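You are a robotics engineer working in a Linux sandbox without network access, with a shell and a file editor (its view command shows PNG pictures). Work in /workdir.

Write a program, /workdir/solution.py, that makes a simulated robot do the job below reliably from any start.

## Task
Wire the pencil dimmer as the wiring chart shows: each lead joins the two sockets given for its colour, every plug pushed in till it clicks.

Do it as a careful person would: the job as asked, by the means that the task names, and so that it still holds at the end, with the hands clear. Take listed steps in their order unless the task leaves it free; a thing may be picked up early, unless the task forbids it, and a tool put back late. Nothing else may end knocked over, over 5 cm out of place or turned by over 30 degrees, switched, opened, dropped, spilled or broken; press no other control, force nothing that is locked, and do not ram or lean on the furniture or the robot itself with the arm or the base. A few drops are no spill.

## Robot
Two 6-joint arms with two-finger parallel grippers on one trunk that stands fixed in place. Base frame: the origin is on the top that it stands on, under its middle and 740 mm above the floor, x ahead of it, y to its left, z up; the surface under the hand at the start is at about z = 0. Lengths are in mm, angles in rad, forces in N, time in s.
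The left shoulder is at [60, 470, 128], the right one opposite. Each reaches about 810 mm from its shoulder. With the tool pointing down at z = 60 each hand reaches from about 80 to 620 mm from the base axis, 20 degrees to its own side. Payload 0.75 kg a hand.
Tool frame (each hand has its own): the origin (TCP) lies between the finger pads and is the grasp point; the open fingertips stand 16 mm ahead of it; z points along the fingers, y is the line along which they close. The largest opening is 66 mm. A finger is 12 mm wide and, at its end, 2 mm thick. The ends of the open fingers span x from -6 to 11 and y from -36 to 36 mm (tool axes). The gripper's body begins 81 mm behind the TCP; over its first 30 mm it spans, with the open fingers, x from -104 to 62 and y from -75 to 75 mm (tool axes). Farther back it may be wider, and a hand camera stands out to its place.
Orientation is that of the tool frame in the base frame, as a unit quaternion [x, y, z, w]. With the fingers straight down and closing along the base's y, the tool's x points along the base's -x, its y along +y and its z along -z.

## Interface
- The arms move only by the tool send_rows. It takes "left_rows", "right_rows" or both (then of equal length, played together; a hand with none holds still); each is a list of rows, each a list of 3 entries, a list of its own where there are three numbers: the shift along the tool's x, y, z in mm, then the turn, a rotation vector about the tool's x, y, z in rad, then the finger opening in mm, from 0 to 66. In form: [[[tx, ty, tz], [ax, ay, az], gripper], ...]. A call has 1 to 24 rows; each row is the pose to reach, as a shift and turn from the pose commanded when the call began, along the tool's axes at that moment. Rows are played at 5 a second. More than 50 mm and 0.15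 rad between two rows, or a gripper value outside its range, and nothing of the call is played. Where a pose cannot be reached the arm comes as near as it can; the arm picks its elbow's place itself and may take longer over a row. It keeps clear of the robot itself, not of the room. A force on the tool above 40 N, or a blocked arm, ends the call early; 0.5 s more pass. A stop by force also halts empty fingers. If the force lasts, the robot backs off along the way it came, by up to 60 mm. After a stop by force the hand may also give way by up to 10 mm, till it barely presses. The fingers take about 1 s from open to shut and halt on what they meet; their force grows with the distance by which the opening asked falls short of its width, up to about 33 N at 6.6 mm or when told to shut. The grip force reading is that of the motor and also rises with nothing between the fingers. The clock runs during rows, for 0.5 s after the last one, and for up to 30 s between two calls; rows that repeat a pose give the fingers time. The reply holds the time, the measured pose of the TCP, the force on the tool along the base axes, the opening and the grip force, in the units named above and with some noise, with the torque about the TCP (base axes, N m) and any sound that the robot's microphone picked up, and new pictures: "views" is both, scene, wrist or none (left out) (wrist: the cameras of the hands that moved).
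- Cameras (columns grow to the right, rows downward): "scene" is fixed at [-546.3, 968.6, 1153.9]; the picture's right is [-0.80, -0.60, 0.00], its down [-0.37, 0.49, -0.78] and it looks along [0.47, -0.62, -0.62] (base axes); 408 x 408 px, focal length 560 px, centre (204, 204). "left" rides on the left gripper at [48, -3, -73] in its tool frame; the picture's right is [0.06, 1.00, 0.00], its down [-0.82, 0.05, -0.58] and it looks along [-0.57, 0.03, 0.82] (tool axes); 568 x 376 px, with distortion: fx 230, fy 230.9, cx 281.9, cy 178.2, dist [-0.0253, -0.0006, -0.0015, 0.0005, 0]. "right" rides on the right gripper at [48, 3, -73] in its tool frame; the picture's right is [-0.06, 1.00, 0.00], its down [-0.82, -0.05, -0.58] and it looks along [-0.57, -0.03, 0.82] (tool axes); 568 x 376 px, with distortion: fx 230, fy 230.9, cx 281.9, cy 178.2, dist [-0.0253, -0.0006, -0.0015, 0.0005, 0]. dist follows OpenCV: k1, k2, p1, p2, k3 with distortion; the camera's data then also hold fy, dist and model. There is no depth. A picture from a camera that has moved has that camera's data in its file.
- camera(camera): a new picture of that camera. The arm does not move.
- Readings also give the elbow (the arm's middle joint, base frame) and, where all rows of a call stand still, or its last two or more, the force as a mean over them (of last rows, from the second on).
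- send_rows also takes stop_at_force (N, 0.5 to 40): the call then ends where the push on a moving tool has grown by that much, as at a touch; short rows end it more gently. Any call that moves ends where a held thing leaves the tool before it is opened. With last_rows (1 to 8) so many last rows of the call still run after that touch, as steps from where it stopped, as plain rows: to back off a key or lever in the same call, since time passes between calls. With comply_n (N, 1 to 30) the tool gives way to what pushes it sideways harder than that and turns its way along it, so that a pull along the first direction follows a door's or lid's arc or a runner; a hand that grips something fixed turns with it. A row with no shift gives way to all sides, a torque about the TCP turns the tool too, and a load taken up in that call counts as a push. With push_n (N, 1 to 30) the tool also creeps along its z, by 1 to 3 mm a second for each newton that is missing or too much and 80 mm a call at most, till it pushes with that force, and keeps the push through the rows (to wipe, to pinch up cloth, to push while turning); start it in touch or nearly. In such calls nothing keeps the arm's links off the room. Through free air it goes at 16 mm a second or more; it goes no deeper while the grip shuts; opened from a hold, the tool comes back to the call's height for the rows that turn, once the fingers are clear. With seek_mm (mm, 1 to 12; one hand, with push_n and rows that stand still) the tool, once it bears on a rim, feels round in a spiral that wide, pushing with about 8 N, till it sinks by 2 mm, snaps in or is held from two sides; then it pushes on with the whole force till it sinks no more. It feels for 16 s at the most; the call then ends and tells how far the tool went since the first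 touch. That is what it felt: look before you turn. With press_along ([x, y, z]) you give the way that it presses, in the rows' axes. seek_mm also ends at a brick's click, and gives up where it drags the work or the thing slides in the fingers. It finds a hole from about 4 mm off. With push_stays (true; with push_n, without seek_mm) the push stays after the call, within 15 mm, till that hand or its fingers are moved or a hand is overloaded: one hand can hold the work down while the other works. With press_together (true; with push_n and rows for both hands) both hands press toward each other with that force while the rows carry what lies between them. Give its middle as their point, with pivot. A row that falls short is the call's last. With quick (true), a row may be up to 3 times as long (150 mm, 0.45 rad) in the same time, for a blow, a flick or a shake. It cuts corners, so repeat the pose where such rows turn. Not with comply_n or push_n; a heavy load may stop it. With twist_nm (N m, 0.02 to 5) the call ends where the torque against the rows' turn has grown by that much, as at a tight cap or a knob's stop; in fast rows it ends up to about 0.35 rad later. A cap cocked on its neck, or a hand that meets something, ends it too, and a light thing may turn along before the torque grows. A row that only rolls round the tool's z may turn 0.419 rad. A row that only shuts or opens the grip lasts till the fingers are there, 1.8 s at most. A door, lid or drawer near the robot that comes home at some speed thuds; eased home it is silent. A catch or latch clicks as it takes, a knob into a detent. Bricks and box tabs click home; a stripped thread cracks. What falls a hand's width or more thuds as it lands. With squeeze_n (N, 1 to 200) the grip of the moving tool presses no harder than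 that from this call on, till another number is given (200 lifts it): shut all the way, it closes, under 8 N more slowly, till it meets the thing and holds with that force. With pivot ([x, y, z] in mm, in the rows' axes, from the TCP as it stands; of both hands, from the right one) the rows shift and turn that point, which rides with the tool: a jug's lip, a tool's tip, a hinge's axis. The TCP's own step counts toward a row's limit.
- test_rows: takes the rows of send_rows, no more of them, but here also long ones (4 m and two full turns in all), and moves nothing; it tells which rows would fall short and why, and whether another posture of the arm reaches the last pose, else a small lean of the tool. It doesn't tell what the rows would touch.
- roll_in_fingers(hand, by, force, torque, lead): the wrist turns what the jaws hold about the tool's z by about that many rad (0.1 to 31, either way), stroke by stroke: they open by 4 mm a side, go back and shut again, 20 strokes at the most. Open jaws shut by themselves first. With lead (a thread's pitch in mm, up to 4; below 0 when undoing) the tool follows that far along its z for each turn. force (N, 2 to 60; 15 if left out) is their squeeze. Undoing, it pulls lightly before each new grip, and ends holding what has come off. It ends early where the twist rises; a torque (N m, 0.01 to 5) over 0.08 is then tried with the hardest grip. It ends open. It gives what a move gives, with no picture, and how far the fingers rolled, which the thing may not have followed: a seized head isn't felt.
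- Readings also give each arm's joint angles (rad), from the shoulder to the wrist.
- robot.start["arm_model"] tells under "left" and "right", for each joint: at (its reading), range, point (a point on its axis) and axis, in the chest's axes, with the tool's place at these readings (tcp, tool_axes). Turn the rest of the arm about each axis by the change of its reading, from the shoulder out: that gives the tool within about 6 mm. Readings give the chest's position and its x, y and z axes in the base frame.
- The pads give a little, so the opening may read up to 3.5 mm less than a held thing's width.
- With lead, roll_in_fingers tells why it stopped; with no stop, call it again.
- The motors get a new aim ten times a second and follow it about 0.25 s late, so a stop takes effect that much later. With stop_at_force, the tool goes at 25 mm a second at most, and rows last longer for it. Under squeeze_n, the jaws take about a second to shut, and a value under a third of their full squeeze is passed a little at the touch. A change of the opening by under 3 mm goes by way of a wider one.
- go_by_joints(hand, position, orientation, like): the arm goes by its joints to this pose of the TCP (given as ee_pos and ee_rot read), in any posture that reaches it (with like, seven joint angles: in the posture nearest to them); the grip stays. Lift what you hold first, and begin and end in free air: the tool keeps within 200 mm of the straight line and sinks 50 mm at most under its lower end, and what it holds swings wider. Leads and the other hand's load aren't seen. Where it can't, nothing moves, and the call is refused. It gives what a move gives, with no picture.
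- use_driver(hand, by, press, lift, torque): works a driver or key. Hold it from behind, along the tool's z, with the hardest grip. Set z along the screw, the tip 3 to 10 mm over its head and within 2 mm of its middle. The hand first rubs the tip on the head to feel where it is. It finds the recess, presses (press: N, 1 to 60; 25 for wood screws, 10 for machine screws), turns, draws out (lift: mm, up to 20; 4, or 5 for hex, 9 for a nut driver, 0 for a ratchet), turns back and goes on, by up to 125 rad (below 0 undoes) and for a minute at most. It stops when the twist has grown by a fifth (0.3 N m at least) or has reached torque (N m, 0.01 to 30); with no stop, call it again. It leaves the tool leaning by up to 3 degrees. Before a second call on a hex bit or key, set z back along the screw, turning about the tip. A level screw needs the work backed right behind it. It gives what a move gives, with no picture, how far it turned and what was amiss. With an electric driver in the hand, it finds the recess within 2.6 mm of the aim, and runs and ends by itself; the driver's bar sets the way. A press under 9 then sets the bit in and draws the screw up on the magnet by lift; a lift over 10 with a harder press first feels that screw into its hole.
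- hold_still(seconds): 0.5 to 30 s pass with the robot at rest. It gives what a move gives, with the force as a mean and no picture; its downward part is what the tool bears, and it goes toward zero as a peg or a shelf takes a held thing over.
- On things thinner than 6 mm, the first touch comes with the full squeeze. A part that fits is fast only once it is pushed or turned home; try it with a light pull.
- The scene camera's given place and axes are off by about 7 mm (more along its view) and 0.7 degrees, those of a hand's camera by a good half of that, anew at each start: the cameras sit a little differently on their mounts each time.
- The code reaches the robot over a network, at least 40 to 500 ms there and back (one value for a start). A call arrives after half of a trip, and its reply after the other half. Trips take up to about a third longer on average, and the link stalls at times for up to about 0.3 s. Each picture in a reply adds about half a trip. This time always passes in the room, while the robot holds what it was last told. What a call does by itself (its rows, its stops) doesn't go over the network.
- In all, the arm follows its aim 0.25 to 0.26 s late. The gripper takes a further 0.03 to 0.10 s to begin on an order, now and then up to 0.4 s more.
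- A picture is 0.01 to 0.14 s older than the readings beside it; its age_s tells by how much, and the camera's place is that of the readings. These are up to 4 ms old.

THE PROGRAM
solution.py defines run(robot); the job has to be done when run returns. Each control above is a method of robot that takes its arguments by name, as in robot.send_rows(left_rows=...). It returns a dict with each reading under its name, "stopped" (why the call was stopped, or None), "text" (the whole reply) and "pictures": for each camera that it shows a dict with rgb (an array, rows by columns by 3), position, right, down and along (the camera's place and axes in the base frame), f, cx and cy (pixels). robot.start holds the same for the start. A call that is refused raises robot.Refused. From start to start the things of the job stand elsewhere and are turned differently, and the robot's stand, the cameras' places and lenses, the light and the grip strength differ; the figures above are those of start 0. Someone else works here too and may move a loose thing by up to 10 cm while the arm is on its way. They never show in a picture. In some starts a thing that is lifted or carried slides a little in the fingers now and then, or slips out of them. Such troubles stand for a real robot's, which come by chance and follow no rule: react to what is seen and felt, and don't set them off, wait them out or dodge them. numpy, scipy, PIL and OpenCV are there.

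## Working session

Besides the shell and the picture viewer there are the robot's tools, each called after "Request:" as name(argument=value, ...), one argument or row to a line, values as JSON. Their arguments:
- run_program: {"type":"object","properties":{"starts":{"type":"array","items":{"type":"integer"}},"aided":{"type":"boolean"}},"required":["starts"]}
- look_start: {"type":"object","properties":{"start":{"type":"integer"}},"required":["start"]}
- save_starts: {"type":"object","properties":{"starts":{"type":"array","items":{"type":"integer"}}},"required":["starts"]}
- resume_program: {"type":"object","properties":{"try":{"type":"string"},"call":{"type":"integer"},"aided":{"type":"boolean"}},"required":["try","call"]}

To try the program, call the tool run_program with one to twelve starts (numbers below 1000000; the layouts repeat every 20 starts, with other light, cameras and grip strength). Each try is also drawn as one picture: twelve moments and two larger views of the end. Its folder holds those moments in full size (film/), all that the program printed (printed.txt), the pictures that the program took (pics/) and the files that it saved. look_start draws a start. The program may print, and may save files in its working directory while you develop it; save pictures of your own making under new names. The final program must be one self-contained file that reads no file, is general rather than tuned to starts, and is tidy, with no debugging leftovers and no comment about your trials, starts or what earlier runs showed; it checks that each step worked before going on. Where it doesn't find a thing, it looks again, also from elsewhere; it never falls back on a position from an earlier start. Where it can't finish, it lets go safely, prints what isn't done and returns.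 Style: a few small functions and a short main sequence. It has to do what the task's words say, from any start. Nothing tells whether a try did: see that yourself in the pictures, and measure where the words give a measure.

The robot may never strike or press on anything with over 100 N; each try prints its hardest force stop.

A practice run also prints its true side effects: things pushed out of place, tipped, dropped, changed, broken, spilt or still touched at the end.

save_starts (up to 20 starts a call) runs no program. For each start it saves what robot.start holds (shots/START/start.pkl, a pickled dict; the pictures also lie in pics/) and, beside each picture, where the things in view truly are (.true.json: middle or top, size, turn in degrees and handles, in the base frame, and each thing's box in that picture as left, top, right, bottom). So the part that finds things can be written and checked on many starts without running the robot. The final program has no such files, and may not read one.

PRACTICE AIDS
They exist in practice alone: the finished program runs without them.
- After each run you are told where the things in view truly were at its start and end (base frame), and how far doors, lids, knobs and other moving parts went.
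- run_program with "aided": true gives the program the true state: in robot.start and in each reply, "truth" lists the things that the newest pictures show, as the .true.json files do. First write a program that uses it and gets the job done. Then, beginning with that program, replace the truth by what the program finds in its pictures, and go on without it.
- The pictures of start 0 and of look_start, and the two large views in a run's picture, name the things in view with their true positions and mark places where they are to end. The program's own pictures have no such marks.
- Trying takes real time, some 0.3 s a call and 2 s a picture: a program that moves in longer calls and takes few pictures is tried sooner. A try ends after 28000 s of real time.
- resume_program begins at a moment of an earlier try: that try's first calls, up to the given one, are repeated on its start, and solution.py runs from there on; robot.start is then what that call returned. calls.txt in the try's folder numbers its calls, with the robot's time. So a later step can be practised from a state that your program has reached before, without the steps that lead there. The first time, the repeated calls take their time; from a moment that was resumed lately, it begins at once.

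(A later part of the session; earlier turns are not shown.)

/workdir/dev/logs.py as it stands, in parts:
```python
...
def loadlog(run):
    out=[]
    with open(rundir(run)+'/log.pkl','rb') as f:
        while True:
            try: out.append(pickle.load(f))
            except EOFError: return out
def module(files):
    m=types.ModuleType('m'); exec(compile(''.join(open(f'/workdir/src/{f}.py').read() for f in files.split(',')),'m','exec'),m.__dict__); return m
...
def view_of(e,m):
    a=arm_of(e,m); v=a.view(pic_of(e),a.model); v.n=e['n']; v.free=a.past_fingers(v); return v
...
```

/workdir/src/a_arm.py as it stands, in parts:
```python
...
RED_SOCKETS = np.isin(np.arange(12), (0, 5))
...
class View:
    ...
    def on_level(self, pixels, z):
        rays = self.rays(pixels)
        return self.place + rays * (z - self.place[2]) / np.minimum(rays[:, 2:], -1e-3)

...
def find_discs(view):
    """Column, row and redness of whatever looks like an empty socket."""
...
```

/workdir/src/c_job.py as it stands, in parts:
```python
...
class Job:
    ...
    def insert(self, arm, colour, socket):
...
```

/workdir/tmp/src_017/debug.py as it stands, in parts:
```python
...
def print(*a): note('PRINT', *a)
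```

```bash
cd /workdir && sed -n 1,420p src/c_job.py
```

```text
# ---------------------------------------------------------------- grips

# What a hand holds: a plug's middle and axis in the hand's axes, or one of these.
BY_WIRE, ASKEW = 'by its wire', 'askew'
WIRE_HOLD, THINNEST = 65., .25
LIKELY, PLAIN = .65, .85


def serves(arm, socket):
    return arm.sign * SOCKETS[socket, 1] > 0


def grip_angle(axis):
    return np.degrees(np.arctan2(axis[0], axis[2]))


def usable(held):
    """Whether a plug can go into a socket as it is held."""
    return isinstance(held, tuple) and 30 < grip_angle(held[1]) < 61 and -4 < held[0] @ held[1] < 15


def grasp_axes(axis, below, angle):
    """Hand axes with the fingers at an angle (degrees) to a plug, the camera on the side `below`."""
    below, angle = unit(below - axis * (below @ axis)), np.radians(angle)
    x, z = np.sin(angle) * axis + np.cos(angle) * below, np.cos(angle) * axis - np.sin(angle) * below
    return np.column_stack([x, np.cross(z, x), z])


def shut_on(arm, middle, axis):
    arm.grip(0)
    if not 8 < arm.width < 14:
        raise Setback('the fingers have missed the plug')
    place, axes = arm.hand()
    arm.held = (middle - place) @ axes * [1, 0, 1], unit(axis @ axes * [1, 0, 1])


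def socket_pose(arm, socket, held, heading):
    """The pose of a hand in which the plug that it holds stands upright with its tip on a socket."""
    middle, axis = held
    axes = arm.leaning(heading, grip_angle(axis))
    return SOCKETS[socket] - axes @ (middle + TO_TIP * axis), axes


def measure_grip(arm, colour, place, axes):
    """Looks at the held plug on the way down to a socket. The pictures tell its tip well, its lean only roughly."""
    views = [arm.look()]
    for height in (50, 25):
        arm.go(place + height * UP, axes)
        views.append(arm.look())
    for view in views:
        view.place, view.axes = views[-1].place, views[-1].axes
    (place, axes), (middle, axis) = arm.hand(), arm.held
    seen_middle, seen_axis, score = find_plug(views, colour, place + axes @ middle, 10, axes @ axis, .05)
    tip, seen_axis = (seen_middle + TO_TIP * seen_axis - place) @ axes, seen_axis @ axes
    axis = unit(axis + seen_axis) if np.linalg.norm(seen_axis - axis) < .17 else seen_axis
    arm.held = (tip - TO_TIP * axis, axis) if score > PLAIN else ASKEW


def touch(arm, spot, axes):
    """Sets the pin down and presses lightly. Returns where it first touched and whether it sank in."""
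    for height in (14, 8, 5, 3, 2.5, 2, 1.5):
        arm.nudge(spot + height * UP, axes, touching=height == 14)
        if height <= 3 and np.linalg.norm((arm.hand()[0] - spot)[:2]) < .9:
            break
    arm.nudge(spot - 1.5 * UP, axes, touching=True)
    first = now = arm.hand()[0]
    for force in (4, 7, 7):
        arm.press(np.r_[spot[:2], now[2] - 1.5], axes, force)
        now = arm.hand()[0]
        if now[2] < first[2] - 4:
            return now, True
    return first, False


def enter(arm, place, axes, misses):
    """Feels for the hole, each time where it is then most likely, and returns the place at which the pin went in."""
    forth, aside = np.mgrid[-7:7.1:.25, -5:5.1:.25].reshape(2, -1, 1)
    spots = place + forth * np.cross(axes[:, 1], UP) + aside * axes[:, 1]
    tip = arm.held[0] + TO_TIP * arm.held[1]
    for _ in range(4):
        odds = 1 / (6 + forth ** 2 + 3 * aside ** 2).ravel()
        for missed_place, missed_axes in misses:
            apart = np.linalg.norm((spots - missed_place + (axes - missed_axes) @ tip)[:, :2], axis=1)
            odds *= np.clip(apart / 1.9, .5, 1) ** 3
        reached, sank = touch(arm, spots[odds.argmax()], axes)
        if sank:
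            misses.clear()
            return np.r_[reached[:2], place[2]]
        misses.append((reached, axes))
    raise Setback('the pin does not find the hole')


def push_home(arm, place, axes):
    """Pushes until the plug jumps home with a click. One that binds is let go for a moment, so that it can straighten."""
    for forces in ((5, 9, 12, 15), (9, 13, 17), (9, 13, 17, 21)):
        for force in forces:
            height = arm.hand()[0][2]
            arm.press(place - PIN_LENGTH * UP, axes, force)
            if CLICK_IN in arm.heard and (height - arm.hand()[0][2] > 1.8 or force >= 17):
                return
        if arm.hand()[0][2] > place[2] - 9:
            break
        swing({arm: arm.q})
        arm.grip(18)
        arm.grip(0)
        place = np.r_[arm.hand()[0][:2], place[2]]
        if arm.width < 8:
            break
    if CLICK_IN not in arm.heard:
        pull_out(arm, place, axes)
        raise Setback('the plug does not click')


def pull_out(arm, place, axes):
    """Draws a plug from its socket; the pop that this makes is not taken for a mishap."""
    heard = set(arm.heard)
    for force in (5, 10, 14, 18, 22):
        arm.press(place - 5 * UP, axes, -force)
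        if arm.hand()[0][2] > place[2] - 7:
            break
    arm.rise()
    arm.heard = heard


def leave(arm):
    """Takes the load off a seated plug and lets go of it."""
    arm.held = None
    swing({arm: arm.q})
    arm.release()
    arm.rise()


# ---------------------------------------------------------------- the job

class Job:
    """One hand lifts a lead by a plug, the other takes the end that hangs down, then the plugs go in one by one."""

    def __init__(self, robot):
        self.arms = Arm(robot, 'left'), Arm(robot, 'right')
        self.seated = {}  # the colour in each socket whose plug has clicked
        self.survey = []  # views of the lying leads
        self.tried = []  # places where no plug could be picked up
        self.misses = []  # poses in which the pin has missed its hole
        self.setbacks = 0  # since the last step that worked
        self.latest = self.hanging_place = None

    def other(self, arm):
        return self.arms[arm is self.arms[0]]

    def calibrate(self):
        for arm in self.arms:
            self.other(arm).park()
            arm.calibrate()
        arm.park()
        self.hanging_place = np.array([-110, -arm.model[PANEL_PLACE][1], 330])

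    def read_wiring(self):
        for (x, z, tilt), arm in itertools.product(((20, 190, 62), (60, 190, 52), (20, 220, 52)), self.arms):
            arm.go_near(np.array([x, 100, z]), arm.leaning(20, tilt))
            wiring = read_chart(arm.look())
            arm.park()
            if wiring:
                return wiring
        raise Setback('the chart cannot be read')

    def look_around(self):
        views = []
        for arm in self.arms:
            for x, y, tilt in ((40, 250, 5), (-10, 150, 10), (-65, 260, 5), (-100, 140, 5), (-130, 260, -5), (-160, 150, -10)):
                arm.go_near(np.array([x, arm.sign * y, 175]), arm.leaning(0, tilt))
                views.append(arm.look())
            arm.park()
        return views

    def look_at(self, arm, target, heading, tilt, distance=85):
        place, axes = target - distance * arm.leaning(heading, tilt + 10)[:, 2], arm.leaning(heading, tilt)
        while clearance(arm, place, axes, self.seated) < 30 and place[2] < 150:
            place = place + 10 * UP
        arm.go_near(place, axes)
        return arm.look()

    def plan_pick(self, middle, axis, sockets):
        """Merit, arm, place and axes of the best grip on a lying plug; a flat grip can go into a socket as it is."""
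        plans = []
        for arm, angle, flip in itertools.product(self.arms, (48, 54, 75, 90, 110), (1, -1)):
            axes = grasp_axes(axis, UP, angle) * [flip, flip, 1]
            place = middle - 3 * axis
            place[2] = max(place[2] - 4, floor_under(place) + 4.5)
            ease = min(clearance(arm, place, axes, self.seated), 7, 50 * min(slack(arm.joints(place + z * UP, axes)) for z in (0, 90)))
            flat = angle < 60 and flip == 1 and any(serves(arm, s) for s in sockets)
            plans.append((ease + 2 * flat - abs(angle - (48 if flat else 90)) / 50 + arm.sign * middle[1] / 500, arm, place, axes))
        return max(plans, key=lambda plan: plan[0])

    def choose_plug(self, colour, sockets):
        """Middle and axis of the plug by which a lying lead is best picked up."""
        self.survey = self.survey or self.look_around()
        plugs = []
        for _ in range(3):
            shun = self.tried + [plug[0] for plug in plugs]
            plugs.append(find_plug(self.survey, colour, np.array([-60, 0, -8]), [212, 440, 24], np.zeros(3), [1, 1, .25], shun))
        best = max(plug[2] for plug in plugs)
        middle, axis, score = max(plugs, key=lambda p: self.plan_pick(*p[:2], sockets)[0] + 40 * min(p[2], .88 * best) - p[0][0] / 100)
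        if score < .2:
            self.tried = []
            raise Setback('no plug is in sight')
        self.tried = [*self.tried[-1:], middle]
        return middle, axis

    def pick_up(self, colour, sockets):
        middle, axis = self.choose_plug(colour, sockets)
        arm = self.plan_pick(middle, axis, sockets)[1]
        arm.go_near(np.r_[min(middle[0], 20), middle[1], 150], arm.leaning(80, 20))
        views = [self.look_at(arm, middle, heading, 15) for heading in (80, -20)]
        middle, axis, score = find_plug(views, colour, middle, 24, np.zeros(3), [1, 1, .3])
        merit, chosen, place, axes = self.plan_pick(middle, axis, sockets)
        if score < LIKELY or merit < -3:
            raise Setback('no plug can be gripped there')
        if chosen is not arm:
            arm.rise()
            arm.park()
            arm = chosen
        arm.opening = NARROW
        arm.go_near(np.r_[min(place[0], 20), place[1], 130], axes)
        arm.go(place + 45 * UP, axes)
        if find_plug([arm.look()], colour, middle, 3, axis, .05)[2] < LIKELY:
            raise Setback('the plug has moved')
        for height in (22, 10, 3, 0):
            arm.nudge(place + height * UP, axes, touching=height < 5)
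        shut_on(arm, middle, axis)
        self.tried = []

    def hang(self, arm):
        """Lifts a lead clear, turned anew after each setback; returns where its free end should be, and how far off."""
        self.other(arm).rise()
        self.other(arm).park()
        arm.rise()
        x, y, z = arm.hand()[0]
        if z < 280:
            arm.go_near(np.array([min(x, 30), y, 320]), arm.leaning(70, 48))
        arm.go_near(self.hanging_place, arm.leaning(50 + 35 * (self.setbacks % 3), 48))
        return arm.hand()[0] + [25, 0, -230], 80

    def present(self, arm, socket):
        """Holds the plug that hangs from the gripped wire out to the other hand; returns the same as hang."""
        self.other(arm).park()
        heading = 90 + 18 * (self.setbacks % 3)
        arm.go_near(np.array([-100, SOCKETS[socket, 1] + 50 * arm.sign, 160]), arm.leaning(heading, 66))
        return arm.hand()[0] - WIRE_HOLD * UP, 35

    def sight(self, arm, colour, guess, doubt):
        """Two views of a hanging plug, its middle and its axis, once it has been seen at the same place twice."""
        arm.opening, holder = WIDE, self.other(arm)
        views, last = [], None
        for heading in (50, 90, 45, 95, 55, 100, 40, 80, 45, 85):
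            target, distance = (guess, 55 + 1.25 * doubt) if last is None else (last, 90)
            views.append(self.look_at(arm, target, heading, 46, distance))
            if len(views) < 2:
                continue
            middle, axis, score = find_plug(views[-2:], colour, guess, doubt * np.array([1, 1, .75]), -UP, .4)
            if score < LIKELY or last is None or np.linalg.norm(middle - last) > 4:
                last = middle if score > PLAIN - .03 * len(views) else None
            elif middle[2] < 78:
                holder.go_near(holder.hand()[0] + (100 - middle[2]) * UP, holder.hand()[1])
                views, last = [], None
            else:
                return views[-2:], middle, axis
        raise Setback('no plug hangs there')

    def take_plug(self, arm, colour, guess, doubt):
        """Grips a hanging plug in the way in which it can go into a socket."""
        def merit(axes):
            ease = min(slack(arm.joints(middle - way * axes[:, 2], axes)) for way in (0, 40))
            turn = np.linalg.norm(rotation_vector(axes.T @ arm.leaning(50, 52)))
            return min(clearance(arm, middle, axes, self.seated), 60 * ease, 15) - 10 * turn

        views, middle, axis = self.sight(arm, colour, guess, doubt)
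        axes = max((grasp_axes(axis, -arm.leaning(heading, 90)[:, 2], 52) for heading in range(-40, 141, 10)), key=merit)
        back = np.cross(axes[:, 1], axis)
        arm.opening, self.latest = HALF_OPEN, arm
        arm.go(middle + 30 * back - 5 * axis, axes)
        middle, axis, _ = find_plug(views + [arm.look()], colour, middle, 4, axis, .05)
        axes = grasp_axes(axis, back, 52)
        for way in (14, 3, 0):
            arm.nudge(middle - 6 * axis + 5 * axes[:, 2] + way * back, axes)
        shut_on(arm, middle, axis)

    def take_wire(self, arm, colour, guess, doubt):
        """Grips the wire a little above a hanging plug."""
        views, middle, _ = self.sight(arm, colour, guess, doubt)
        near = middle + WIRE_HOLD * UP
        place = find_wire(views + [self.look_at(arm, near, heading, 60) for heading in (90, 50)], colour, near)
        arm.opening, self.latest, axes = HALF_OPEN, arm, arm.leaning(50, 72)
        arm.go(place - 30 * axes[:, 2], axes)
        for way in (9, -3, -7):
            arm.nudge(place - way * axes[:, 2], axes)
        arm.grip(0)
        if arm.width < THINNEST:
            raise Setback('the fingers have missed the wire')
        arm.held = BY_WIRE

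    def move_both(self, poses):
        """Moves both hands together; one that is up high first steps aside."""
        for arm in self.arms:
            if arm.hand()[0][2] > 280:
                arm.go(self.hanging_place + [0, 130 * arm.sign, -90], arm.leaning(45, 48))
        swing({arm: arm.joints(*pose) for arm, pose in poses.items()})

    def let_go(self, arm):
        """Leaves a lead hanging from the other hand, or else lays it down."""
        other = self.other(arm)
        if not other.held:
            arm.rise()
            for height in (90, 5):
                arm.go_near(np.array([-135, arm.hand()[0][1], height]), arm.leaning(50, 48))
        elif arm.held is not BY_WIRE:
            self.move_both({a: (self.hanging_place + [0, 85 * a.sign, -140], a.leaning(50, 50)) for a in self.arms})
            self.move_both({other: (self.hanging_place, other.leaning(50, 48)),
                            arm: (self.hanging_place + [10, 50 * arm.sign, -205], arm.leaning(50, 65))})
        arm.release()

    def roomiest_heading(self, arm, socket, held):
        def merit(heading):
            place, axes = socket_pose(arm, socket, held, heading)
            ease = min(slack(arm.joints(place + z * UP, axes)) for z in (-PIN_LENGTH, 60))
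            return min(clearance(arm, place - PIN_LENGTH * UP, axes, self.seated.keys() - {socket}), 13, 50 * ease) - abs(heading - 30) / 25
        return max(range(0, 91, 5), key=merit)

    def insert(self, arm, colour, socket):
        other, heading = self.other(arm), self.roomiest_heading(arm, socket, arm.held)
        place, axes = socket_pose(arm, socket, arm.held, heading)
        self.move_both({arm: (place + 85 * UP, axes), other: (SOCKETS[socket] + [-10, 130 * other.sign, 150], other.leaning(60, 50))})
        measure_grip(arm, colour, place, axes)
        if len(self.misses) >= 16:
            arm.held, self.misses = ASKEW, []
        if not usable(arm.held) or abs(axes[:, 2] @ UP + arm.held[1][2]) > .08:
            raise Setback('the plug has shifted in the fingers')
        place, axes = socket_pose(arm, socket, arm.held, heading)
        arm.heard.discard(CLICK_IN)
        push_home(arm, enter(arm, place, axes, self.misses), axes)
        self.seated[socket] = colour
        leave(arm)

    def grip_seated(self, socket):
        """Grips the plug in a socket; returns the arm and the pose in which it would have the plug's tip on the socket."""
        arm = next(a for a in self.arms if serves(a, socket))
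        axis = np.array([np.sin(.87), 0, np.cos(.87)])
        held = 6 * axis - 4 * UP, axis
        place, axes = socket_pose(arm, socket, held, self.roomiest_heading(arm, socket, held))
        for a in self.arms:
            a.rise()
        self.other(arm).park()
        arm.opening = NARROW
        for height in (80, 0):
            arm.go(place - 40 * axes[:, 2] + height * UP, axes)
        arm.look()
        for way in (25, 10, 2, 0):
            arm.nudge(place - PIN_LENGTH * UP - way * axes[:, 2], axes)
        shut_on(arm, SOCKETS[socket] + (TO_TIP - PIN_LENGTH) * UP, -UP)
        return arm, place, axes

    def unplug(self, socket):
        """Takes a lead by its seated plug again, so that the loose end can be hung up."""
        arm, place, axes = self.grip_seated(socket)
        del self.seated[socket]
        pull_out(arm, place, axes)

    def step(self, colour, sockets):
        """Does the next thing that a lead needs, going by what the hands hold."""
        if not self.grips_hold():
            raise Setback('the lead has slipped')
        empty = [s for s in sockets if s not in self.seated]
        holders = [arm for arm in self.arms if arm.held]
        ready = {arm: s for s in empty for arm in holders if serves(arm, s) and usable(arm.held)}
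        spare = [arm for arm in holders if arm not in ready and (arm.held is not BY_WIRE or len(holders) > len(empty))]
        if not holders and len(empty) == 2:
            self.pick_up(colour, sockets)
        elif not holders:
            self.unplug(*self.seated.keys() & sockets)
        elif len(holders) < len(empty):
            taker = self.other(holders[0])
            take = self.take_wire if ready and not any(serves(taker, s) for s in sockets) else self.take_plug
            take(taker, colour, *self.hang(holders[0]))
        elif spare:
            self.let_go(min(spare, key=lambda arm: arm is self.latest))
        elif ready:
            self.insert(*[(arm, colour, s) for arm, s in ready.items()][0])
        else:
            self.take_plug(self.other(holders[0]), colour, *self.present(holders[0], empty[0]))

    def grips_hold(self):
        """Updates what the hands hold from how far they are open; False if one has lost its lead."""
        lost = [arm for arm in self.arms if arm.held and arm.width < THINNEST]
        for arm in self.arms:
            arm.held = None if arm in lost else ASKEW if isinstance(arm.held, tuple) and arm.width < 8 else arm.held
        return not lost

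    def recover(self):
        self.survey = []
        self.grips_hold()
        for arm in self.arms:
            for action in ([arm.rise] if arm.held else [arm.release, arm.rise, arm.park]):
                with contextlib.suppress(Setback):
                    action()

    def clear_hands(self):
        self.misses = []
        for arm in self.arms:
            with contextlib.suppress(Setback):
                if arm.held:
                    self.let_go(arm)
                arm.rise()
                arm.park()

    def wire(self, colour, sockets):
        """Works on a lead until both plugs are seated; after many setbacks in a row it is laid down and picked up afresh."""
        for _ in range(30):
            try:
                self.step(colour, sockets)
```

```bash
cd /workdir && sed -n 414,480p src/c_job.py; cat src/debug.py src/faults.py dev/mk2.py dev/fake.py dev/s2.sh dev/f.sh dev/moved.py
```

```text
                arm.park()

    def wire(self, colour, sockets):
        """Works on a lead until both plugs are seated; after many setbacks in a row it is laid down and picked up afresh."""
        for _ in range(30):
            try:
                self.step(colour, sockets)
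                self.setbacks = 0
            except Setback as setback:
                print(f'{colour} lead: {setback}')
                self.setbacks += 1
                self.recover()
                if self.setbacks % 6 == 0:
                    self.clear_hands()
            if self.seated.keys() >= set(sockets):
                break
        self.clear_hands()

    def secure(self):
        """After a plug was heard to come loose: forgets those that have left their sockets and presses the others home."""
        views = self.look_around()
        for arm in self.arms:
            arm.heard.clear()
        for socket, colour in list(self.seated.items()):
            if find_plug(views, colour, SOCKETS[socket] + 12 * UP, 2, -UP, .03)[2] < .4:
                del self.seated[socket]
        for socket in list(self.seated):
            try:
                arm, place, axes = self.grip_seated(socket)
                for force in (8, 13, 17):
                    arm.press(place - PIN_LENGTH * UP, axes, force)
                leave(arm)
            except Setback:
                self.recover()

    def missing(self, wiring):
        """The colours that are still to be wired, in a handy order."""
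        return sorted((c for c in wiring if not self.seated.keys() >= set(wiring[c])), key=lambda c: awkwardness(wiring[c]))


def awkwardness(sockets):
    """Back row first, and last the leads at the panel's ends, which the hands have to pass over."""
    x, y, _ = SOCKETS[sockets].mean(0)
    return abs(y) > 100, -x, y


def run(robot):
    job = Job(robot)
    try:
        job.calibrate()
        wiring = job.read_wiring()
        for _ in range(3):
            for colour in job.missing(wiring):
                job.wire(colour, wiring[colour])
            if any(POP_OUT in arm.heard for arm in job.arms):
                job.secure()
        print('Not wired:', ', '.join(job.missing(wiring)) or 'nothing')
    except Setback as setback:
        job.clear_hands()
        print(f'Not done, as {setback}. Sockets with a plug:', sorted(socket + 1 for socket in job.seated))


# ================= development only
import pickle, base64, sys, time, traceback
np.set_printoptions(precision=1, suppress=True, linewidth=200)
cv2.setNumThreads(1)
ARMS, LAST, NCALL = {}, {}, [0]
def note(*a):
    with open('notes.txt', 'a') as f: f.write(' '.join(str(x) for x in a) + '\n')
def caller():
    f, out = sys._getframe(2), []
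    while f and f.f_code.co_name != 'run':
        if f.f_code.co_name not in ('play', 'swing', '<lambda>', '<listcomp>', '_look', 'call', 'w', '_play'): out.append(f.f_code.co_name)
        f = f.f_back
    return '.'.join(out[::-1][-3:])
def snapshot(r, **kw):
    r = dict(r); r.pop('arm_model', None)
    r['pictures'] = {c: {**p, 'rgb': cv2.imencode('.png', p['rgb'])[1]} for c, p in r.get('pictures', {}).items()}
    st = {s: {k: (tuple(v) if isinstance(v, tuple) else v) for k, v in a.__dict__.items() if k not in ('robot', 'other')} for s, a in ARMS.items()}
    with open('log.pkl', 'ab') as f: pickle.dump(dict(n=NCALL[0], r=r, state=st, **kw), f)
class Spy:
    def __init__(s, robot): s.robot, s.start, s.Refused = robot, robot.start, robot.Refused
    def __getattr__(s, name):
        def call(**kw):
            NCALL[0] += 1
            r = LAST['r'] = getattr(s.robot, name)(**kw)
            return r
        return call
_play0, _look0, _init0 = play, Arm.look, Arm.__init__
def play(paths, **kw):
    r = _play0(paths, **kw); tag = caller()
    extra = [l for l in r['text'].split('\n') if not l.startswith(('time_s', 'left_', 'right_', 'chest', 'left joints', 'right joints', 'stops so far'))]
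    for a in paths:
        note(NCALL[0], tag, a.side[0].upper(), r['time_s'], a.hand()[0], 'lag', np.round((a.aim - a.q) * 1000).astype(int), 'F', np.round(r.get(a.side + '_mean force', r[a.side + '_force'])).astype(int), 'w', a.width, *extra)
    snapshot(r, tag=tag)
    return r
def _look(a, *k, **kw):
    before = a.hand()[0]; v = _look0(a, *k, **kw); tag = caller()
    note(NCALL[0], tag, 'LOOK', a.side[0].upper(), 'moved', a.hand()[0] - before)
    v.n, v.truth = NCALL[0], LAST['r'].get('truth')
    snapshot(LAST['r'], tag=tag, side=a.side)
    return v
def _init(a, robot, side):
    if STATE: a.__dict__.update(pickle.loads(base64.b64decode(STATE))[side]); a.robot = robot
    else: _init0(a, robot, side)
    ARMS[side] = a
Arm.look, Arm.__init__ = _look, _init
if 'STATE' not in globals(): STATE = None
else:
    NCALL[0] = CALL0
    Arm.calibrate = lambda a: None
_run0 = run
def run(robot):
    t = time.process_time()
    try: _run0(Spy(robot))
    except Exception: note(traceback.format_exc()); print('EXC', traceback.format_exc()[-60:])
    note('cpu', time.process_time() - t)
def panel_of(truth):
    nom = {'red': (-98, 1), 'green': (0, 1), 'orange': (98, 1), 'yellow': (-98, -1), 'blue': (0, -1), 'black': (98, -1)}
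    a, b = [], []
    for c, (x, s) in nom.items():
        P = [t['centre'] for t in truth if t['name'] == c + ' banana plug']
        if len(P) == 2: a.append(x + 241.4j * s); b.append(np.mean(P, 0) @ [1, 1j, 0])
    a, b = np.array(a), np.array(b); k = np.vdot(a - a.mean(), b - b.mean()); k /= abs(k); o = b.mean() - k * a.mean()
    return np.array([o.real, o.imag, 36]), rotation([0, 0, np.angle(k)])
def true_plugs(truth, colour, panel):
    lead = [t for t in truth if t['name'] == colour + ' patch lead']
    out = []
    for t in truth:
        if t['name'] == colour + ' banana plug':
            c = np.array(t['centre']); ax = -UP
            if lead:
                k = np.array(lead[0]['corners']); d = abs(np.linalg.norm(k - c, axis=1) - 27)
                if d.min() < 3: ax = unit(c - k[d.argmin()])
            out.append(((c - panel[0]) @ panel[1], ax @ panel[1], t['tilt']))
    return out
if 'Job' in globals():
    _find0, _jinit0, _step0, _rec0, _chart0 = find_plug, Job.__init__, Job.step, Job.recover, read_chart
    PANEL, NREC = [None], [0]
    def find_plug(views, colour, *a):
        p, ax, s = _find0(views, colour, *a); o = ''
        for v in views[::-1]:
            T = true_plugs(v.truth, colour, PANEL[0]) if v.truth and PANEL[0] else []
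            if T:
                ce, ta, tl = min(T, key=lambda x: np.linalg.norm(x[0] - p)); sd = unit(np.cross(ta, ce - views[-1].place)); B = np.array([np.cross(sd, ta), sd, ta])
                o = f'err {B @ (p - ce)} ang {np.degrees(B @ ax)[:2]}'
                if np.linalg.norm(p - ce) < 20: break
        note('  FIND', [v.n for v in views][-3:], colour, '%.2f' % s, p, (ax * 100).round().astype(int), o)
        with open('finds.pkl', 'ab') as f: pickle.dump(dict(tag=caller(), views=[v.n for v in views], colour=colour, args=a, out=(p, ax, s), panel=PANEL[0]), f)
        return p, ax, s
    def read_chart(v):
        w = _chart0(v); note('CHART', w); return w
    def _jinit(j, robot):
        _jinit0(j, robot)
        if STATE: j.seated = dict(SEATED)
        elif 'truth' in robot.start: PANEL[0] = panel_of(robot.start['truth'])
    def _step(j, colour, sockets):
        note('STEP', colour, sorted(j.seated), [(round(grip_angle(a.held[1])), a.held[0]) if isinstance(a.held, tuple) else a.held for a in j.arms])
        for a in j.arms:
            if isinstance(a.held, str): a.held = BY_WIRE if a.held == BY_WIRE else ASKEW
        try: _step0(j, colour, sockets)
        except Setback as e:
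            note('SETBACK', e); NREC[0] += 1
            if NREC[0] > MAXREC: raise RuntimeError('too many')
            raise
    Job.__init__, Job.step = _jinit, _step
    MAXREC = 14
def print(*a): note('PRINT', *a)


# ================= development only: the harness lets go of leads itself, to exercise the recovery
MAXREC = 20
FAULTS, CUR = {}, [None]
_jinit1, _hang1, _insert1, _wire1, _present1 = Job.__init__, Job.hang, Job.insert, Job.wire, Job.present
def _jinit2(j, robot):
    _jinit1(j, robot)
    d = np.random.default_rng(int(abs(robot.start['left_ee_pos'][0] * 1000 + robot.start['right_ee_pos'][1] * 10)))
    kinds = ['low', 'high', 'drag', 'first', 'second', 'after']
    for c, k in zip(d.permutation(['red', 'blue']), ['high', d.choice(['after', 'askew'])]): FAULTS[str(c)] = str(k)
    FAULTS[str(d.choice(['orange', 'black', 'green', 'yellow']))] = str(d.choice(['drag', 'mid', 'mid', 'after']))
    note('PRINT faults', FAULTS)
def due(kind):
    if FAULTS.get(CUR[0]) == kind:
        del FAULTS[CUR[0]]; return True
def drop(arm, kind):
    arm.grip(30); arm.grip(30); arm.grip(0)
    raise Setback('FAULT ' + kind)
def _wire2(j, colour, sockets):
    CUR[0] = colour; _wire1(j, colour, sockets)
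def _hang2(j, arm):
    if due('low'):
        arm.rise(); drop(arm, 'low')
    if due('drag'):
        p, R = arm.hand(); dx = 70 if p[0] < 0 else -80
        arm.go_near(p + 25 * UP, R); arm.go_near(p + [dx, np.sign(p[1]) * 30, 25], R); drop(arm, 'drag')
    if due('mid'):
        arm.rise(); p, R = arm.hand(); arm.go_near(np.array([min(p[0], 30), p[1], 320]), arm.leaning(70, 48))
        arm.go_near((arm.hand()[0] + j.hanging_place) / 2, arm.leaning(60, 48)); drop(arm, 'mid')
    out = _hang1(j, arm)
    if due('high'): drop(arm, 'high')
    return out
def _insert2(j, arm, colour, socket):
    other = j.other(arm)
    for kind, who, ok in (('first', arm, other.held), ('second', other, other.held), ('after', arm, not other.held)):
        if ok and due(kind):
            place, axes = socket_pose(arm, socket, arm.held, 30)
            j.move_both({arm: (place + 85 * UP, axes), other: (SOCKETS[socket] + [-10, 130 * other.sign, 150], other.leaning(60, 50))})
            drop(who, kind)
    if not other.held and due('askew'):
        arm.held = ASKEW; raise Setback('FAULT askew')
    _insert1(j, arm, colour, socket)
Job.__init__, Job.hang, Job.insert, Job.wire = _jinit2, _hang2, _insert2, _wire2
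"""mk2.py a.py,b.py [rundir call]"""
import sys,pickle,base64
sys.path.insert(0,'/workdir/dev')
from logs import *
src=''
for f in sys.argv[1].split(','):
    if f=='debug' and len(sys.argv)>2:
        e=[e for e in loadlog(sys.argv[2]) if e['n']<=int(sys.argv[3])][-1]
        src+=f"\nSTATE = {base64.b64encode(pickle.dumps(e['state']))!r}\nCALL0 = {sys.argv[3]}\n"
    src+=open(f'/workdir/src/{f}.py').read()
open('/workdir/solution.py','w').write(src)
compile(src,'s','exec')
"""kinematic dry run: no pictures, ideal plugs"""
import sys; sys.path.insert(0,'/workdir/dev')
from logs import *
import traceback
np.set_printoptions(precision=2,suppress=True,linewidth=200)
from scipy.spatial import cKDTree
import functools
@functools.lru_cache
def dense(w):
    P=[]
    for z in np.arange(0,-97,-8):
        t=min(-z/78,1)
        for x in np.linspace(5+17*t,-5-34*t,5):
            for y in (w/2,w/2+2+20*t): P+=[(x,y,z),(x,-y,z)]
    def box(a,b): return np.stack(np.meshgrid(*[np.linspace(p,q,int(abs(q-p)/12)+2) for p,q in zip(a,b)]),-1).reshape(-1,3).tolist()
    return np.array(P+box((-42,-75,-97),(15,75,-135))+box((30,-21,-84),(60,21,-110))+box((-35,-25,-97),(35,25,-240))+box((-107,-21,-100),(-40,21,-125)))
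for Y in map(int,sys.argv[1:] or (-45,-95,-145)):
    m=module('a_arm,b_see,c_job'); T=[0]; worst={}
    def init(a,robot,side):
        a.robot=robot; a.side=side; a.sign=1 if side=='left' else -1; a.model=np.zeros(30); a.model[24:27]=335,Y,36; a.mount=np.array([48,0,-73.]); a.tips=np.array([2.75,0,16])-a.mount
        a.q=a.aim=m.inverse(side,np.array([335,a.sign*110,230.]),a.leaning(0,0)); a.opening=a.width=66; a.droop=np.zeros(6); a.held=None; a.heard=set()
    m.Arm.__init__=init; m.STICTION*=0; m.STIFFNESS*=1e6
    def play(paths,**k):
        f=sys._getframe(1)
        while f.f_code.co_name in('swing','go','go_near','nudge','press','rise','move_both','look_at','release'): f=f.f_back
        tag=f'{f.f_code.co_name}:{f.f_lineno}'
        n=len(next(iter(paths.values()))); T[0]+=.8+.2*n
        for i in range(n):
            for a,p in paths.items(): a.q=a.aim=p[i]; a.width=max(a.opening,11); a.heard={'snap'}
            P=[a.hand()[0]+dense(a.width)@a.hand()[1].T for a in job.arms]
            d=cKDTree(P[0]).query(P[1])[0].min()
            c=min(m.clearance(a,*a.hand(),job.seated.keys()-{CUR[0]}) for a in paths); s=min(m.slack(a.q) for a in paths)
            if c<3.5: print('   LOW',tag,CUR[0]+1,round(c,1),[round(m.clearance(a,*a.hand(),[])) for a in paths],[a.hand()[0] for a in paths])
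            worst[tag]=np.minimum(worst.get(tag,[999]*3),[d,c,s])
        return {'stopped':None,'text':'snap'}
    m.play=play; pr=m.Arm.press; m.Arm.press=lambda a,p,R,f:pr(a,p-m.UP*(f==7)*3,R,f); m.Arm.look=lambda a,*k:types.SimpleNamespace(place=0,axes=0); CUR=[0]
    nom={'red':(-98,1),'green':(0,1),'orange':(98,1),'yellow':(-98,-1),'blue':(0,-1),'black':(98,-1)}
    def find(views,c,mid,reach,axis,sway,shun=(),w=3):
        if len(views)>3: return np.array([nom[c][0]+(21 if len(shun) else -21),241.4*nom[c][1],-18]),np.array([0.,-nom[c][1],0]),1
        return mid,(axis if np.any(axis) else np.array([0.,-nom[c][1],0])),1
    m.find_plug=find; m.find_wire=lambda v,c,n:n
    import os; SB=int(os.environ.get('SB',0)); st=m.Job.step
    def st2(j,*a): j.setbacks=SB; st(j,*a)
    m.Job.step=st2
    sp=m.Job.roomiest_heading
    def sp2(j,a,s,held):
        h=sp(j,a,s,held); p,R=m.socket_pose(a,s,held,h); CUR[0]=s; H[s+1]=(h,round(m.clearance(a,p-16*m.UP,R,j.seated.keys()-{s}))); return h
    m.Job.roomiest_heading=sp2; H={}
    m.Job.recover=lambda j:(traceback.print_exc(),sys.exit())
    job=m.Job(None)
    m.Arm.calibrate=lambda a:0; job.calibrate()
    W=dict(red=[0,6],yellow=[7,9],green=[8,10],blue=[5,11],orange=[2,4],black=[1,3]); m.read_chart=lambda v:W; job.read_wiring()
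    for c in sorted(W,key=lambda c:m.awkwardness(W[c])): job.wire(c,W[c])
    print(Y,'time',T[0],H)
    for k,v in worst.items():
        if v[0]<40 or v[1]<11 or (v[1]<35 and k[:4] in ("take","pres","let_","look","read")) or v[2]<.2: print('  ',k,v)
python3 /workdir/dev/sum.py $1 | sed 's/ SNAP/!/g; s/the plug has shifted in the fingers/shift/g; s/no plug can be gripped there/nogrip/g; s/no plug hangs there/nohang/g; s/the fingers have missed the/missed/g; s/the pin does not find the hole/nohole/g; s/the plug does not click/noclick/g;s/stopped in row[^*]*/FORCE/g; s/a pose is out of reach/reach/g' | grep -E '^0|\*\*|PRINT' | sed -E 's/( 1?\.[0-9]{2})+//g; s/\*\*/*/g' | cut -c1-700
bash /workdir/dev/n.sh $1 $2 $3 $4 190 | grep -v "${5:-LOOK\|PRINT}" | sed -E 's/ lag \[[^]]*\]//; s/ [0-9]+\.[0-9] \[/ [/; s/_(hang|insert)2\.//' | cut -c1-135
import sys; sys.path.insert(0,'/workdir/dev')
from logs import *
for run in sys.argv[1:]:
    last=None; o=[]
    for e in loadlog(run):
        P=[t['centre'] for t in e['r'].get('truth') or [] if t['name']=='orange banana plug']
        if len(P)==2 and all(44<p[2]<75 for p in P):
            c=np.mean(P,0)
            if last is not None and np.linalg.norm(c-last[1])>1.6: o.append(f"{last[0]}-{e['n']} {(c-last[1]).round(0)}")
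            last=e['n'],c
    print(run,*o)
```

```bash
cd /workdir && for r in runs/017_* runs/018_*; do f=$(find $r -name notes.txt); grep -E "unplug\.pull_out" $f | awk -v r=$(basename $r) 'BEGIN{printf "%s", r} {n=$1; if (n-last>3) printf "\n   %s %s:", n, $3; last=n; match($0,/\[[^]]*\]/); s=substr($0,RSTART+1,RLENGTH-2); split(s,a," "); printf " %d", a[3]; if ($0~/pop/) printf "P"; if ($0~/thud/) printf "T"} END{print ""}'; done; python3 dev/fake.py -95
```

```text
017_start20
017_start22
017_start25
   682 R: 13 13 14 15 22
017_start26
   635 L: 13 13 14 15 24P
017_start27
   319 L: 14 15 15 15 21
017_start33
017_start37
017_start38
018_start40
018_start45
   370 L: 12 12 12 13 24P
   543 R: 12 14 19 22P
018_start46
   908 L: 11 12 12 13 17
018_start51
   338 L: 12 12 13 14 15
   627 R: 14 16 17 19 22P
018_start52
   507 R: 12 13 14 15 18
018_start55
   124 L: 12 12 12 13 14
   748 L: 12 12 13 14 34P
-95 time 589.1999999999999 {3: (30, 16), 5: (30, 15), 2: (40, 15), 4: (30, 16), 9: (0, 14), 11: (25, 15), 8: (30, 14), 10: (0, 14), 12: (10, 14), 6: (60, 15), 7: (45, 13), 1: (70, 13)}
   pick_up:790 [416.94   8.96   0.26]
   grip:357 [13.43  8.96  0.26]
   take_plug:842 [47.74 44.15  0.19]
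   take_plug:846 [22.25 51.02  0.26]
   take_wire:853 [37.73 52.74  0.61]
   let_go:881 [37.55 99.99  0.4 ]
```

```bash
cd /workdir && python3 dev/moved.py 018:40 018:45 018:46 018:51 018:52 018:55 017:25 017:26 017:27 2>&1 | cut -c1-400; bash dev/s2.sh 018; cat dev/n.sh
```

```text
018:40 114-115 [ 0.  0. -2.] 115-116 [-0. -0. -2.] 116-117 [ 0.  0. -2.] 117-118 [ 0.  0. -2.] 676-677 [ 1. 39.  0.]
018:45 115-116 [-1.  0. -2.] 116-117 [ 0.  0. -2.] 123-124 [ 0.  0. -2.] 373-374 [ 1. -2.  0.]
018:46 169-170 [ 0.  0. -2.] 170-171 [-0. -0. -2.] 171-172 [ 0.  0. -2.] 173-174 [-1.  0. -2.]
018:51 107-108 [ 0.  0. -2.] 108-109 [ 0.  0. -2.] 109-110 [ 0. -1. -2.] 114-115 [-0. -0. -2.] 115-116 [ 0.  0. -3.] 1010-1029 [  4. -33.   0.]
018:52 110-111 [ 0. -0. -2.] 112-113 [ 0.  0. -2.] 114-115 [-0.  0. -3.] 511-515 [ -8. -27.   3.]
018:55 175-176 [ 0.  0. -2.] 180-181 [-0. -1. -2.] 181-182 [ 0.  0. -2.] 182-183 [ 0.  0. -2.]
017:25 109-110 [-0. -1. -3.] 111-112 [-0. -0. -3.] 113-114 [ 0.  0. -2.] 114-115 [ 0.  0. -2.]
017:26 160-161 [ 0.  1. -2.] 161-162 [ 0. -1. -2.] 164-165 [-0. -0. -2.] 166-167 [ 0.  0. -2.] 167-168 [ 0.  0. -3.]
017:27 110-111 [-0.  0. -2.] 112-113 [ 0.  0. -2.] 113-114 [ 0.  0. -2.] 114-115 [ 0. -0. -2.]
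018_start40 
  PRINT faults {'blue': 'high', 'red': 'after', 'black': 'mid'} chart ok 
  black: |125 |138 THUD *FAULT mid* |151 |190 |206 e0p2! |226 e0p2! 
  blue: |398 |411 THUD *FAULT high* |425 |464 |487 |492 |509 e0p2! |537 *missed plug* |554 *FORCE* |570 *nohang* |597 *nohang* |624 *a move has fallen short* |647 *nohang* |680 *missed plug* |696 *missed plug* |712 *missed plug* |728 *missed plug* |744 *missed plug* |760 *missed plug* |778 *missed plug* |794 *missed plug* |810 *missed plug* |826 *missed plug* |842 *missed plug* |858 *missed plug* |876 *missed plug* 
  PRINT EXC       ^^^^^^^^^^^^^^^^^^^^^^^^^^^^^^ 
018_start45 
  PRINT faults {'red': 'high', 'blue': 'after', 'yellow': 'after'} chart ok 
  yellow: |276 |289 |308 |313 |327 e0p2! |350 *FAULT after* |360 POP |375 |390 e0p1! |408 e0p2! 
  blue: |429 |468 |488 e0p1! |507 |521 |523 *FAULT after* |533 POP |547 |567 e0p1! |587 |601 |603 e1p2! 
  red: |625 |664 THUD *FAULT high* |678 |717 |735 |740 |754 |759 |776 e0p4! |807 *FORCE* |823 |837 *FORCE* |843 e0p4! 
  PRINT Not wired: nothing 
018_start46 
  PRINT faults {'blue': 'high', 'red': 'askew', 'green': 'drag'} chart ok 
  orange: |26 *nogrip* |64 |103 |120 |125 |139 e0p2! |159 e0p2! 
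  black: |180 |193 *nohang* |221 *nohang* |246 *nohang* |271 *nohang* |296 |322 e0p2! |341 e0p1! 
  green: |361 |400 *FAULT drag* |412 |451 |468 e0p2! |488 e0p2! 
  blue: |598 |611 THUD, THUD *FAULT high* |625 |666 *nohang* |693 |711 |716 |733 e0p1! |755 |769 |771 e0p2! 
  red: |795 |834 |854 e0p1! |873 |887 |889 *FAULT askew* |893 |897 POP |913 |933 e0p2! |953 |967 |969 e0p3! 
  PRINT Not wired: nothing 
018_start51 
  PRINT faults {'red': 'high', 'blue': 'after', 'yellow': 'after'} chart ok 
  yellow: |265 |278 |297 e0p1! |318 *FAULT after* |328 POP |343 |362 e0p1! |383 *nohole* |429 *nohole* |473 *shift* |483 e1p1! 
  blue: |511 |550 |572 e0p1! |591 |605 |607 *FAULT after* |617 POP |632 |650 e0p1! |669 |683 |685 e2p2! 
  red: |726 |765 THUD *FAULT high* |779 |818 |845 |850 |864 |869 |886 e0p3! |915 *FORCE* |930 *missed plug* |948 *missed plug* |966 *FORCE* |983 *missed plug* |1001 *FORCE* |1025 *missed plug* |1041 *missed plug* |1057 *missed plug* |1073 *missed plug* |1089 *missed plug* |1105 *missed plug* |1123 *missed plug* |1139 *missed plug* |1155 *missed plug* 
  PRINT EXC       ^^^^^^^^^^^^^^^^^^^^^^^^^^^^^^ 
018_start52 
  PRINT faults {'red': 'high', 'blue': 'after', 'yellow': 'mid'} chart ok 
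  yellow: |283 |296 THUD *FAULT mid* |309 |349 |375 e0p2! |398 e0p2! 
  blue: |419 |432 |452 e0p1! |471 |485 |487 *FAULT after* |497 |512 POP |533 *nohole* |579 *nohole* |622 *shift* |629 |633 |653 *nohole* |697 *shift* |704 |708 |728 *nohole* |774 *shift* |781 |785 |803 *nohole* |847 *shift* |854 |858 |876 *nohole* |920 *shift* |927 |931 |955 
  red: |967 |1006 THUD *FAULT high* |1020 |1059 |1077 |1082 *missed wire* |1104 *missed wire* |1124 *missed wire* |1146 *missed wire* |1166 *missed wire* |1186 *missed wire* |1214 |1254 *missed wire* 
  PRINT EXC       ^^^^^^^^^^^^^^^^^^^^^^^^^^^^^^ 
018_start55 
  PRINT faults {'blue': 'high', 'red': 'after', 'orange': 'after'} chart ok 
  orange: |26 |65 |82 e0p2! |104 *FAULT after* |114 POP |129 |146 e0p2! |167 e0p1! 
  blue: |436 |449 THUD *FAULT high* |463 |502 |525 |530 |549 e0p3! |570 *missed plug* |587 |601 |603 e0p5! 
  red: |630 |669 |691 e0p1! |712 |726 |728 *FAULT after* |738 POP |753 |771 e0p2! |794 |808 |810 e0p2! 
  PRINT Not wired: nothing 
#!/bin/bash
# n.sh RUN START FROM TO
awk -v a=$3 -v b=$4 '$1 ~ /^[0-9]+$/ {n=$1+0} n>=a && n<=b' /workdir/runs/$(printf %03d $1)_start$2/notes.txt | sed -E 's/^([0-9]+) [a-z_]+\./\1 /; s/_step\.//' | tr -s ' ' | cut -c1-${5:-170}
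```

```bash
cd /workdir && sed -n 1,60p dev/logs.py; nproc; cat > tmp/fd.py <<'E'
import sys; sys.path.insert(0,'/workdir/dev')
from logs import *
from multiprocessing import Pool
m=module('a_arm,b_see,c_job')
def one(run):
    out=[]; n=0
    for e in loadlog(run):
        if 'side' not in e or e['n']<26: continue
        v=view_of(m,e); v=v[0] if isinstance(v,tuple) else v
        d=m.find_discs(v); n+=1
        if len(d):
            P=v.on_level(d[:,:2],0)
            for p,r in zip(P,d[:,2]):
                g=np.linalg.norm(m.SOCKETS-p,axis=1)
                if g.min()>5 or m.RED_SOCKETS[g.argmin()]!=r: out.append((e['n'],int(p[0]),int(p[1]),int(r)))
    return run,n,out
for r in Pool(4).map(one,['016:%d'%s for s in (1,3,4,8,9,10,11,12,14,15,16,19)]): print(*r)
E
python3 tmp/fd.py 2>&1 | cut -c1-400
```

```text
import sys,pickle,cv2,numpy as np,glob,types
def rundir(run):
    a,_,b=str(run).partition(':')
    return glob.glob(f'/workdir/runs/{int(a):03d}_start{b or "*"}')[0]
def loadlog(run):
    out=[]
    with open(rundir(run)+'/log.pkl','rb') as f:
        while True:
            try: out.append(pickle.load(f))
            except EOFError: return out
def module(files):
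    m=types.ModuleType('m'); exec(compile(''.join(open(f'/workdir/src/{f}.py').read() for f in files.split(',')),'m','exec'),m.__dict__); return m
def arm_of(e,m,side=None):
    a=m.Arm.__new__(m.Arm); a.__dict__.update(pickle.loads(pickle.dumps(e['state'][side or e['side']]))); return a
def pic_of(e):
    p=dict(e['r']['pictures'][e['side']]); p['rgb']=cv2.imdecode(p['rgb'],1); return p
def view_of(e,m):
    a=arm_of(e,m); v=a.view(pic_of(e),a.model); v.n=e['n']; v.free=a.past_fingers(v); return v
def grid(ims,cols,out='/workdir/tmp/v.png'):
    h=max(i.shape[0] for i in ims);w=max(i.shape[1] for i in ims)
    ims=[cv2.copyMakeBorder(i,0,h-i.shape[0],0,w-i.shape[1],0) for i in ims]
    while len(ims)%cols: ims.append(np.zeros_like(ims[0]))
    cv2.imwrite(out,np.vstack([np.hstack(ims[i:i+cols]) for i in range(0,len(ims),cols)])[...,::-1])
if __name__=='__main__':
    L=loadlog(sys.argv[1]); cols=int(sys.argv[2]); sc=float(sys.argv[3]); tags=sys.argv[4:]
    ims=[]
    for e in L:
        def hit(t):
            if '-' in t: a,b=map(int,t.split('-')); return a<=e['n']<=b
            return t==str(e['n']) or (not t.isdigit() and t in e['tag'])
        if 'side' in e and (not tags or any(map(hit,tags))):
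            im=cv2.resize(pic_of(e)['rgb'][::-1,::-1].copy(),None,fx=sc,fy=sc,interpolation=cv2.INTER_AREA)
            cv2.putText(im,f"{e['n']} {e['tag'][-24:]} {e['side'][0]}",(5,15),0,0.45,(0,255,255),1); ims.append(im)
    grid(ims,cols); print(len(ims))
2
multiprocessing.pool.RemoteTraceback: 
"""
Traceback (most recent call last):
  File "/workdir/tmp/fd.py", line 9, in one
    v=view_of(m,e); v=v[0] if isinstance(v,tuple) else v
  File "/workdir/dev/logs.py", line 18, in view_of
    a=arm_of(e,m); v=a.view(pic_of(e),a.model); v.n=e['n']; v.free=a.past_fingers(v); return v
  File "/workdir/dev/logs.py", line 14, in arm_of
    a=m.Arm.__new__(m.Arm); a.__dict__.update(pickle.loads(pickle.dumps(e['state'][side or e['side']]))); return a
      ^^^^^
AttributeError: 'dict' object has no attribute 'Arm'
"""

The above exception was the direct cause of the following exception:

Traceback (most recent call last):
  File "/workdir/tmp/fd.py", line 17, in <module>
    for r in Pool(4).map(one,['016:%d'%s for s in (1,3,4,8,9,10,11,12,14,15,16,19)]): print(*r)
             ~~~~~~~~~~~^^^^^^^^^^^^^^^^^^^^^^^^^^^^^^^^^^^^^^^^^^^^^^^^^^^^^^^^^^^^
AttributeError: 'dict' object has no attribute 'Arm'
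```

```bash
cd /workdir && sed -i 's/view_of(m,e)/view_of(e,m)/; s/Pool(4)/Pool(2)/' tmp/fd.py && python3 tmp/fd.py 2>&1 | cut -c1-400
```

```text
016:1 103 []
016:3 104 []
016:4 101 []
016:8 101 []
016:9 99 [(41, 85, -4, 0)]
016:10 100 []
016:11 102 [(30, 81, -3, 0)]
016:12 114 [(524, 108, -17, 0), (612, 81, -13, 0)]
016:14 99 []
016:15 100 []
016:16 102 []
016:19 102 [(320, 144, -106, 1)]
```

```bash
cd /workdir && bash dev/f.sh 18 52 1082 1124 "PRINT" | head -60; python3 dev/logs.py 018:52 3 0.8 1084-1098
```

```text
1082 go_near.go R [-135.6 8.6 156.3] F [ 2 13 -1] w 27.9
STEP red [1, 2, 3, 4, 7, 8, 9, 10] [(52, array([ 3.3, -0. , -1.6])), None]
1083 hang.park R [ -76.4 -207.2 170. ] F [-7 -6 -8] w 66.0
1084 go_near.go L [-113.3 95.8 333.8] F [-1 9 -7] w 10.8
1085 go_near.go R [-170.5 -7.3 190.5] F [ 0 -12 -5] w 66.0
1086 sight.look_at LOOK R moved [-0. 3.2 2.6]
1087 go_near.go R [-89. -32. 198.7] F [-1 2 5] w 66.0
1088 sight.look_at LOOK R moved [-1.6 1.6 1.3]
 FIND [1086, 1088] red 1.16 [-98.8 91.4 107. ] [-44 26 -86] err [18.1 4.1 0. ] ang [ 16.1 -24.3]
1089 go_near.go R [-150.5 39.1 165.7] F [0 2 6] w 66.0
1090 sight.look_at LOOK R moved [0.3 1.3 0.9]
 FIND [1088, 1090] red 1.11 [-98.9 87.3 107.6] [-40 33 -86] err [11.6 -8.8 -0.6] ang [ -5.3 -29. ]
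1091 go_near.go R [-92.3 14.6 165.3] F [1 4 5] w 66.0
1092 sight.look_at LOOK R moved [-1. 1.1 0.3]
 FIND [1090, 1092] red 1.22 [-100.1 85.7 107.5] [-42 28 -86] err [12.4 3.1 -0.5] ang [ 18.3 -22.4]
1093 go_near.go R [-100.1 8.9 197.2] F [10 12 4] w 66.0
1094 take_wire.look_at LOOK R moved [0.1 1.2 0.9]
1095 go_near.go R [-152.2 27.9 197.5] F [ 1 14 2] w 66.0
1096 take_wire.look_at LOOK R moved [-0.3 0.6 1.1]
1097 take_wire.go R [-107.9 29.3 191.3] F [-2 2 6] w 44.0
1098 take_wire.nudge R [-94.4 43.1 170.3] F [ -4 -12 -1] w 44.0
1099 take_wire.nudge R [-86.8 51.9 168.1] F [ -5 -12 0] w 44.0
1100 take_wire.nudge R [-83.3 55.6 169.1] F [ -2 -14 0] w 44.0
1101 take_wire.grip R [-82.6 55.4 169.3] F [ -3 -12 -1] w 0.0
SETBACK the fingers have missed the wire
1102 release.grip R [-82.8 55.7 169.6] F [0 0 1] w 27.9
1103 go_near.go R [-119.7 17.9 184.9] F [ 4 14 -1] w 27.9
1104 recover.park R [ -75.5 -206.5 170.6] F [-8 -7 -9] w 66.0
STEP red [1, 2, 3, 4, 7, 8, 9, 10] [(52, array([ 3.3, -0. , -1.6])), None]
1105 hang.park R [ -75.7 -206.6 170.9] F [-7 -6 -7] w 66.0
1106 go_near.go L [-110.7 88.5 321.9] F [ 6 -15 10] w 10.6
1107 go_near.go R [-168.6 -11.5 182.8] F [ 0 -4 3] w 66.0
1108 sight.look_at LOOK R moved [-0.2 2.4 1.4]
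1109 go_near.go R [-85.7 -39.1 187.2] F [1 1 5] w 66.0
1110 sight.look_at LOOK R moved [-1.2 1.4 0.5]
 FIND [1108, 1110] red 0.84 [-109.2 79.7 95.4] [-18 44 -88] err [17.2 4.8 -0.4] ang [26.4 -7.6]
1111 go_near.go R [-160.8 28. 152.9] F [0 0 7] w 66.0
1112 sight.look_at LOOK R moved [-0.9 2.1 0.9]
 FIND [1110, 1112] red 0.98 [-109.1 78.2 94.5] [-17 46 -87] err [ 12.6 -10.5 0.5] ang [ 9.4 -26.8]
1113 go_near.go R [-109.3 1.8 185.2] F [10 11 2] w 66.0
1114 take_wire.look_at LOOK R moved [-0.2 1. 0.8]
1115 go_near.go R [-161. 20.1 186.5] F [ 1 12 2] w 66.0
1116 take_wire.look_at LOOK R moved [0.6 0.6 0.8]
1117 take_wire.go R [-120.8 46.4 178. ] F [-1 1 5] w 44.0
1118 take_wire.nudge R [-107.8 60.5 160.5] F [ -3 -12 -1] w 44.0
1119 take_wire.nudge R [-99.3 69.6 157.4] F [ -4 -13 0] w 44.0
1120 take_wire.nudge R [-97.1 72.8 156.5] F [ -4 -13 -1] w 44.0
1121 take_wire.grip R [-96.6 73.5 156.5] F [ -2 -13 -1] w 0.0
SETBACK the fingers have missed the wire
1122 release.grip R [-96.7 75. 158.5] F [-3 -8 1] w 27.9
1123 go_near.go R [-132.8 36.6 171.5] F [ 3 14 -2] w 27.9
1124 recover.park R [ -73.6 -207.6 170. ] F [-7 -6 -8] w 66.0
STEP red [1, 2, 3, 4, 7, 8, 9, 10] [(52, array([ 3.3, -0. , -1.6])), None]
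6
```

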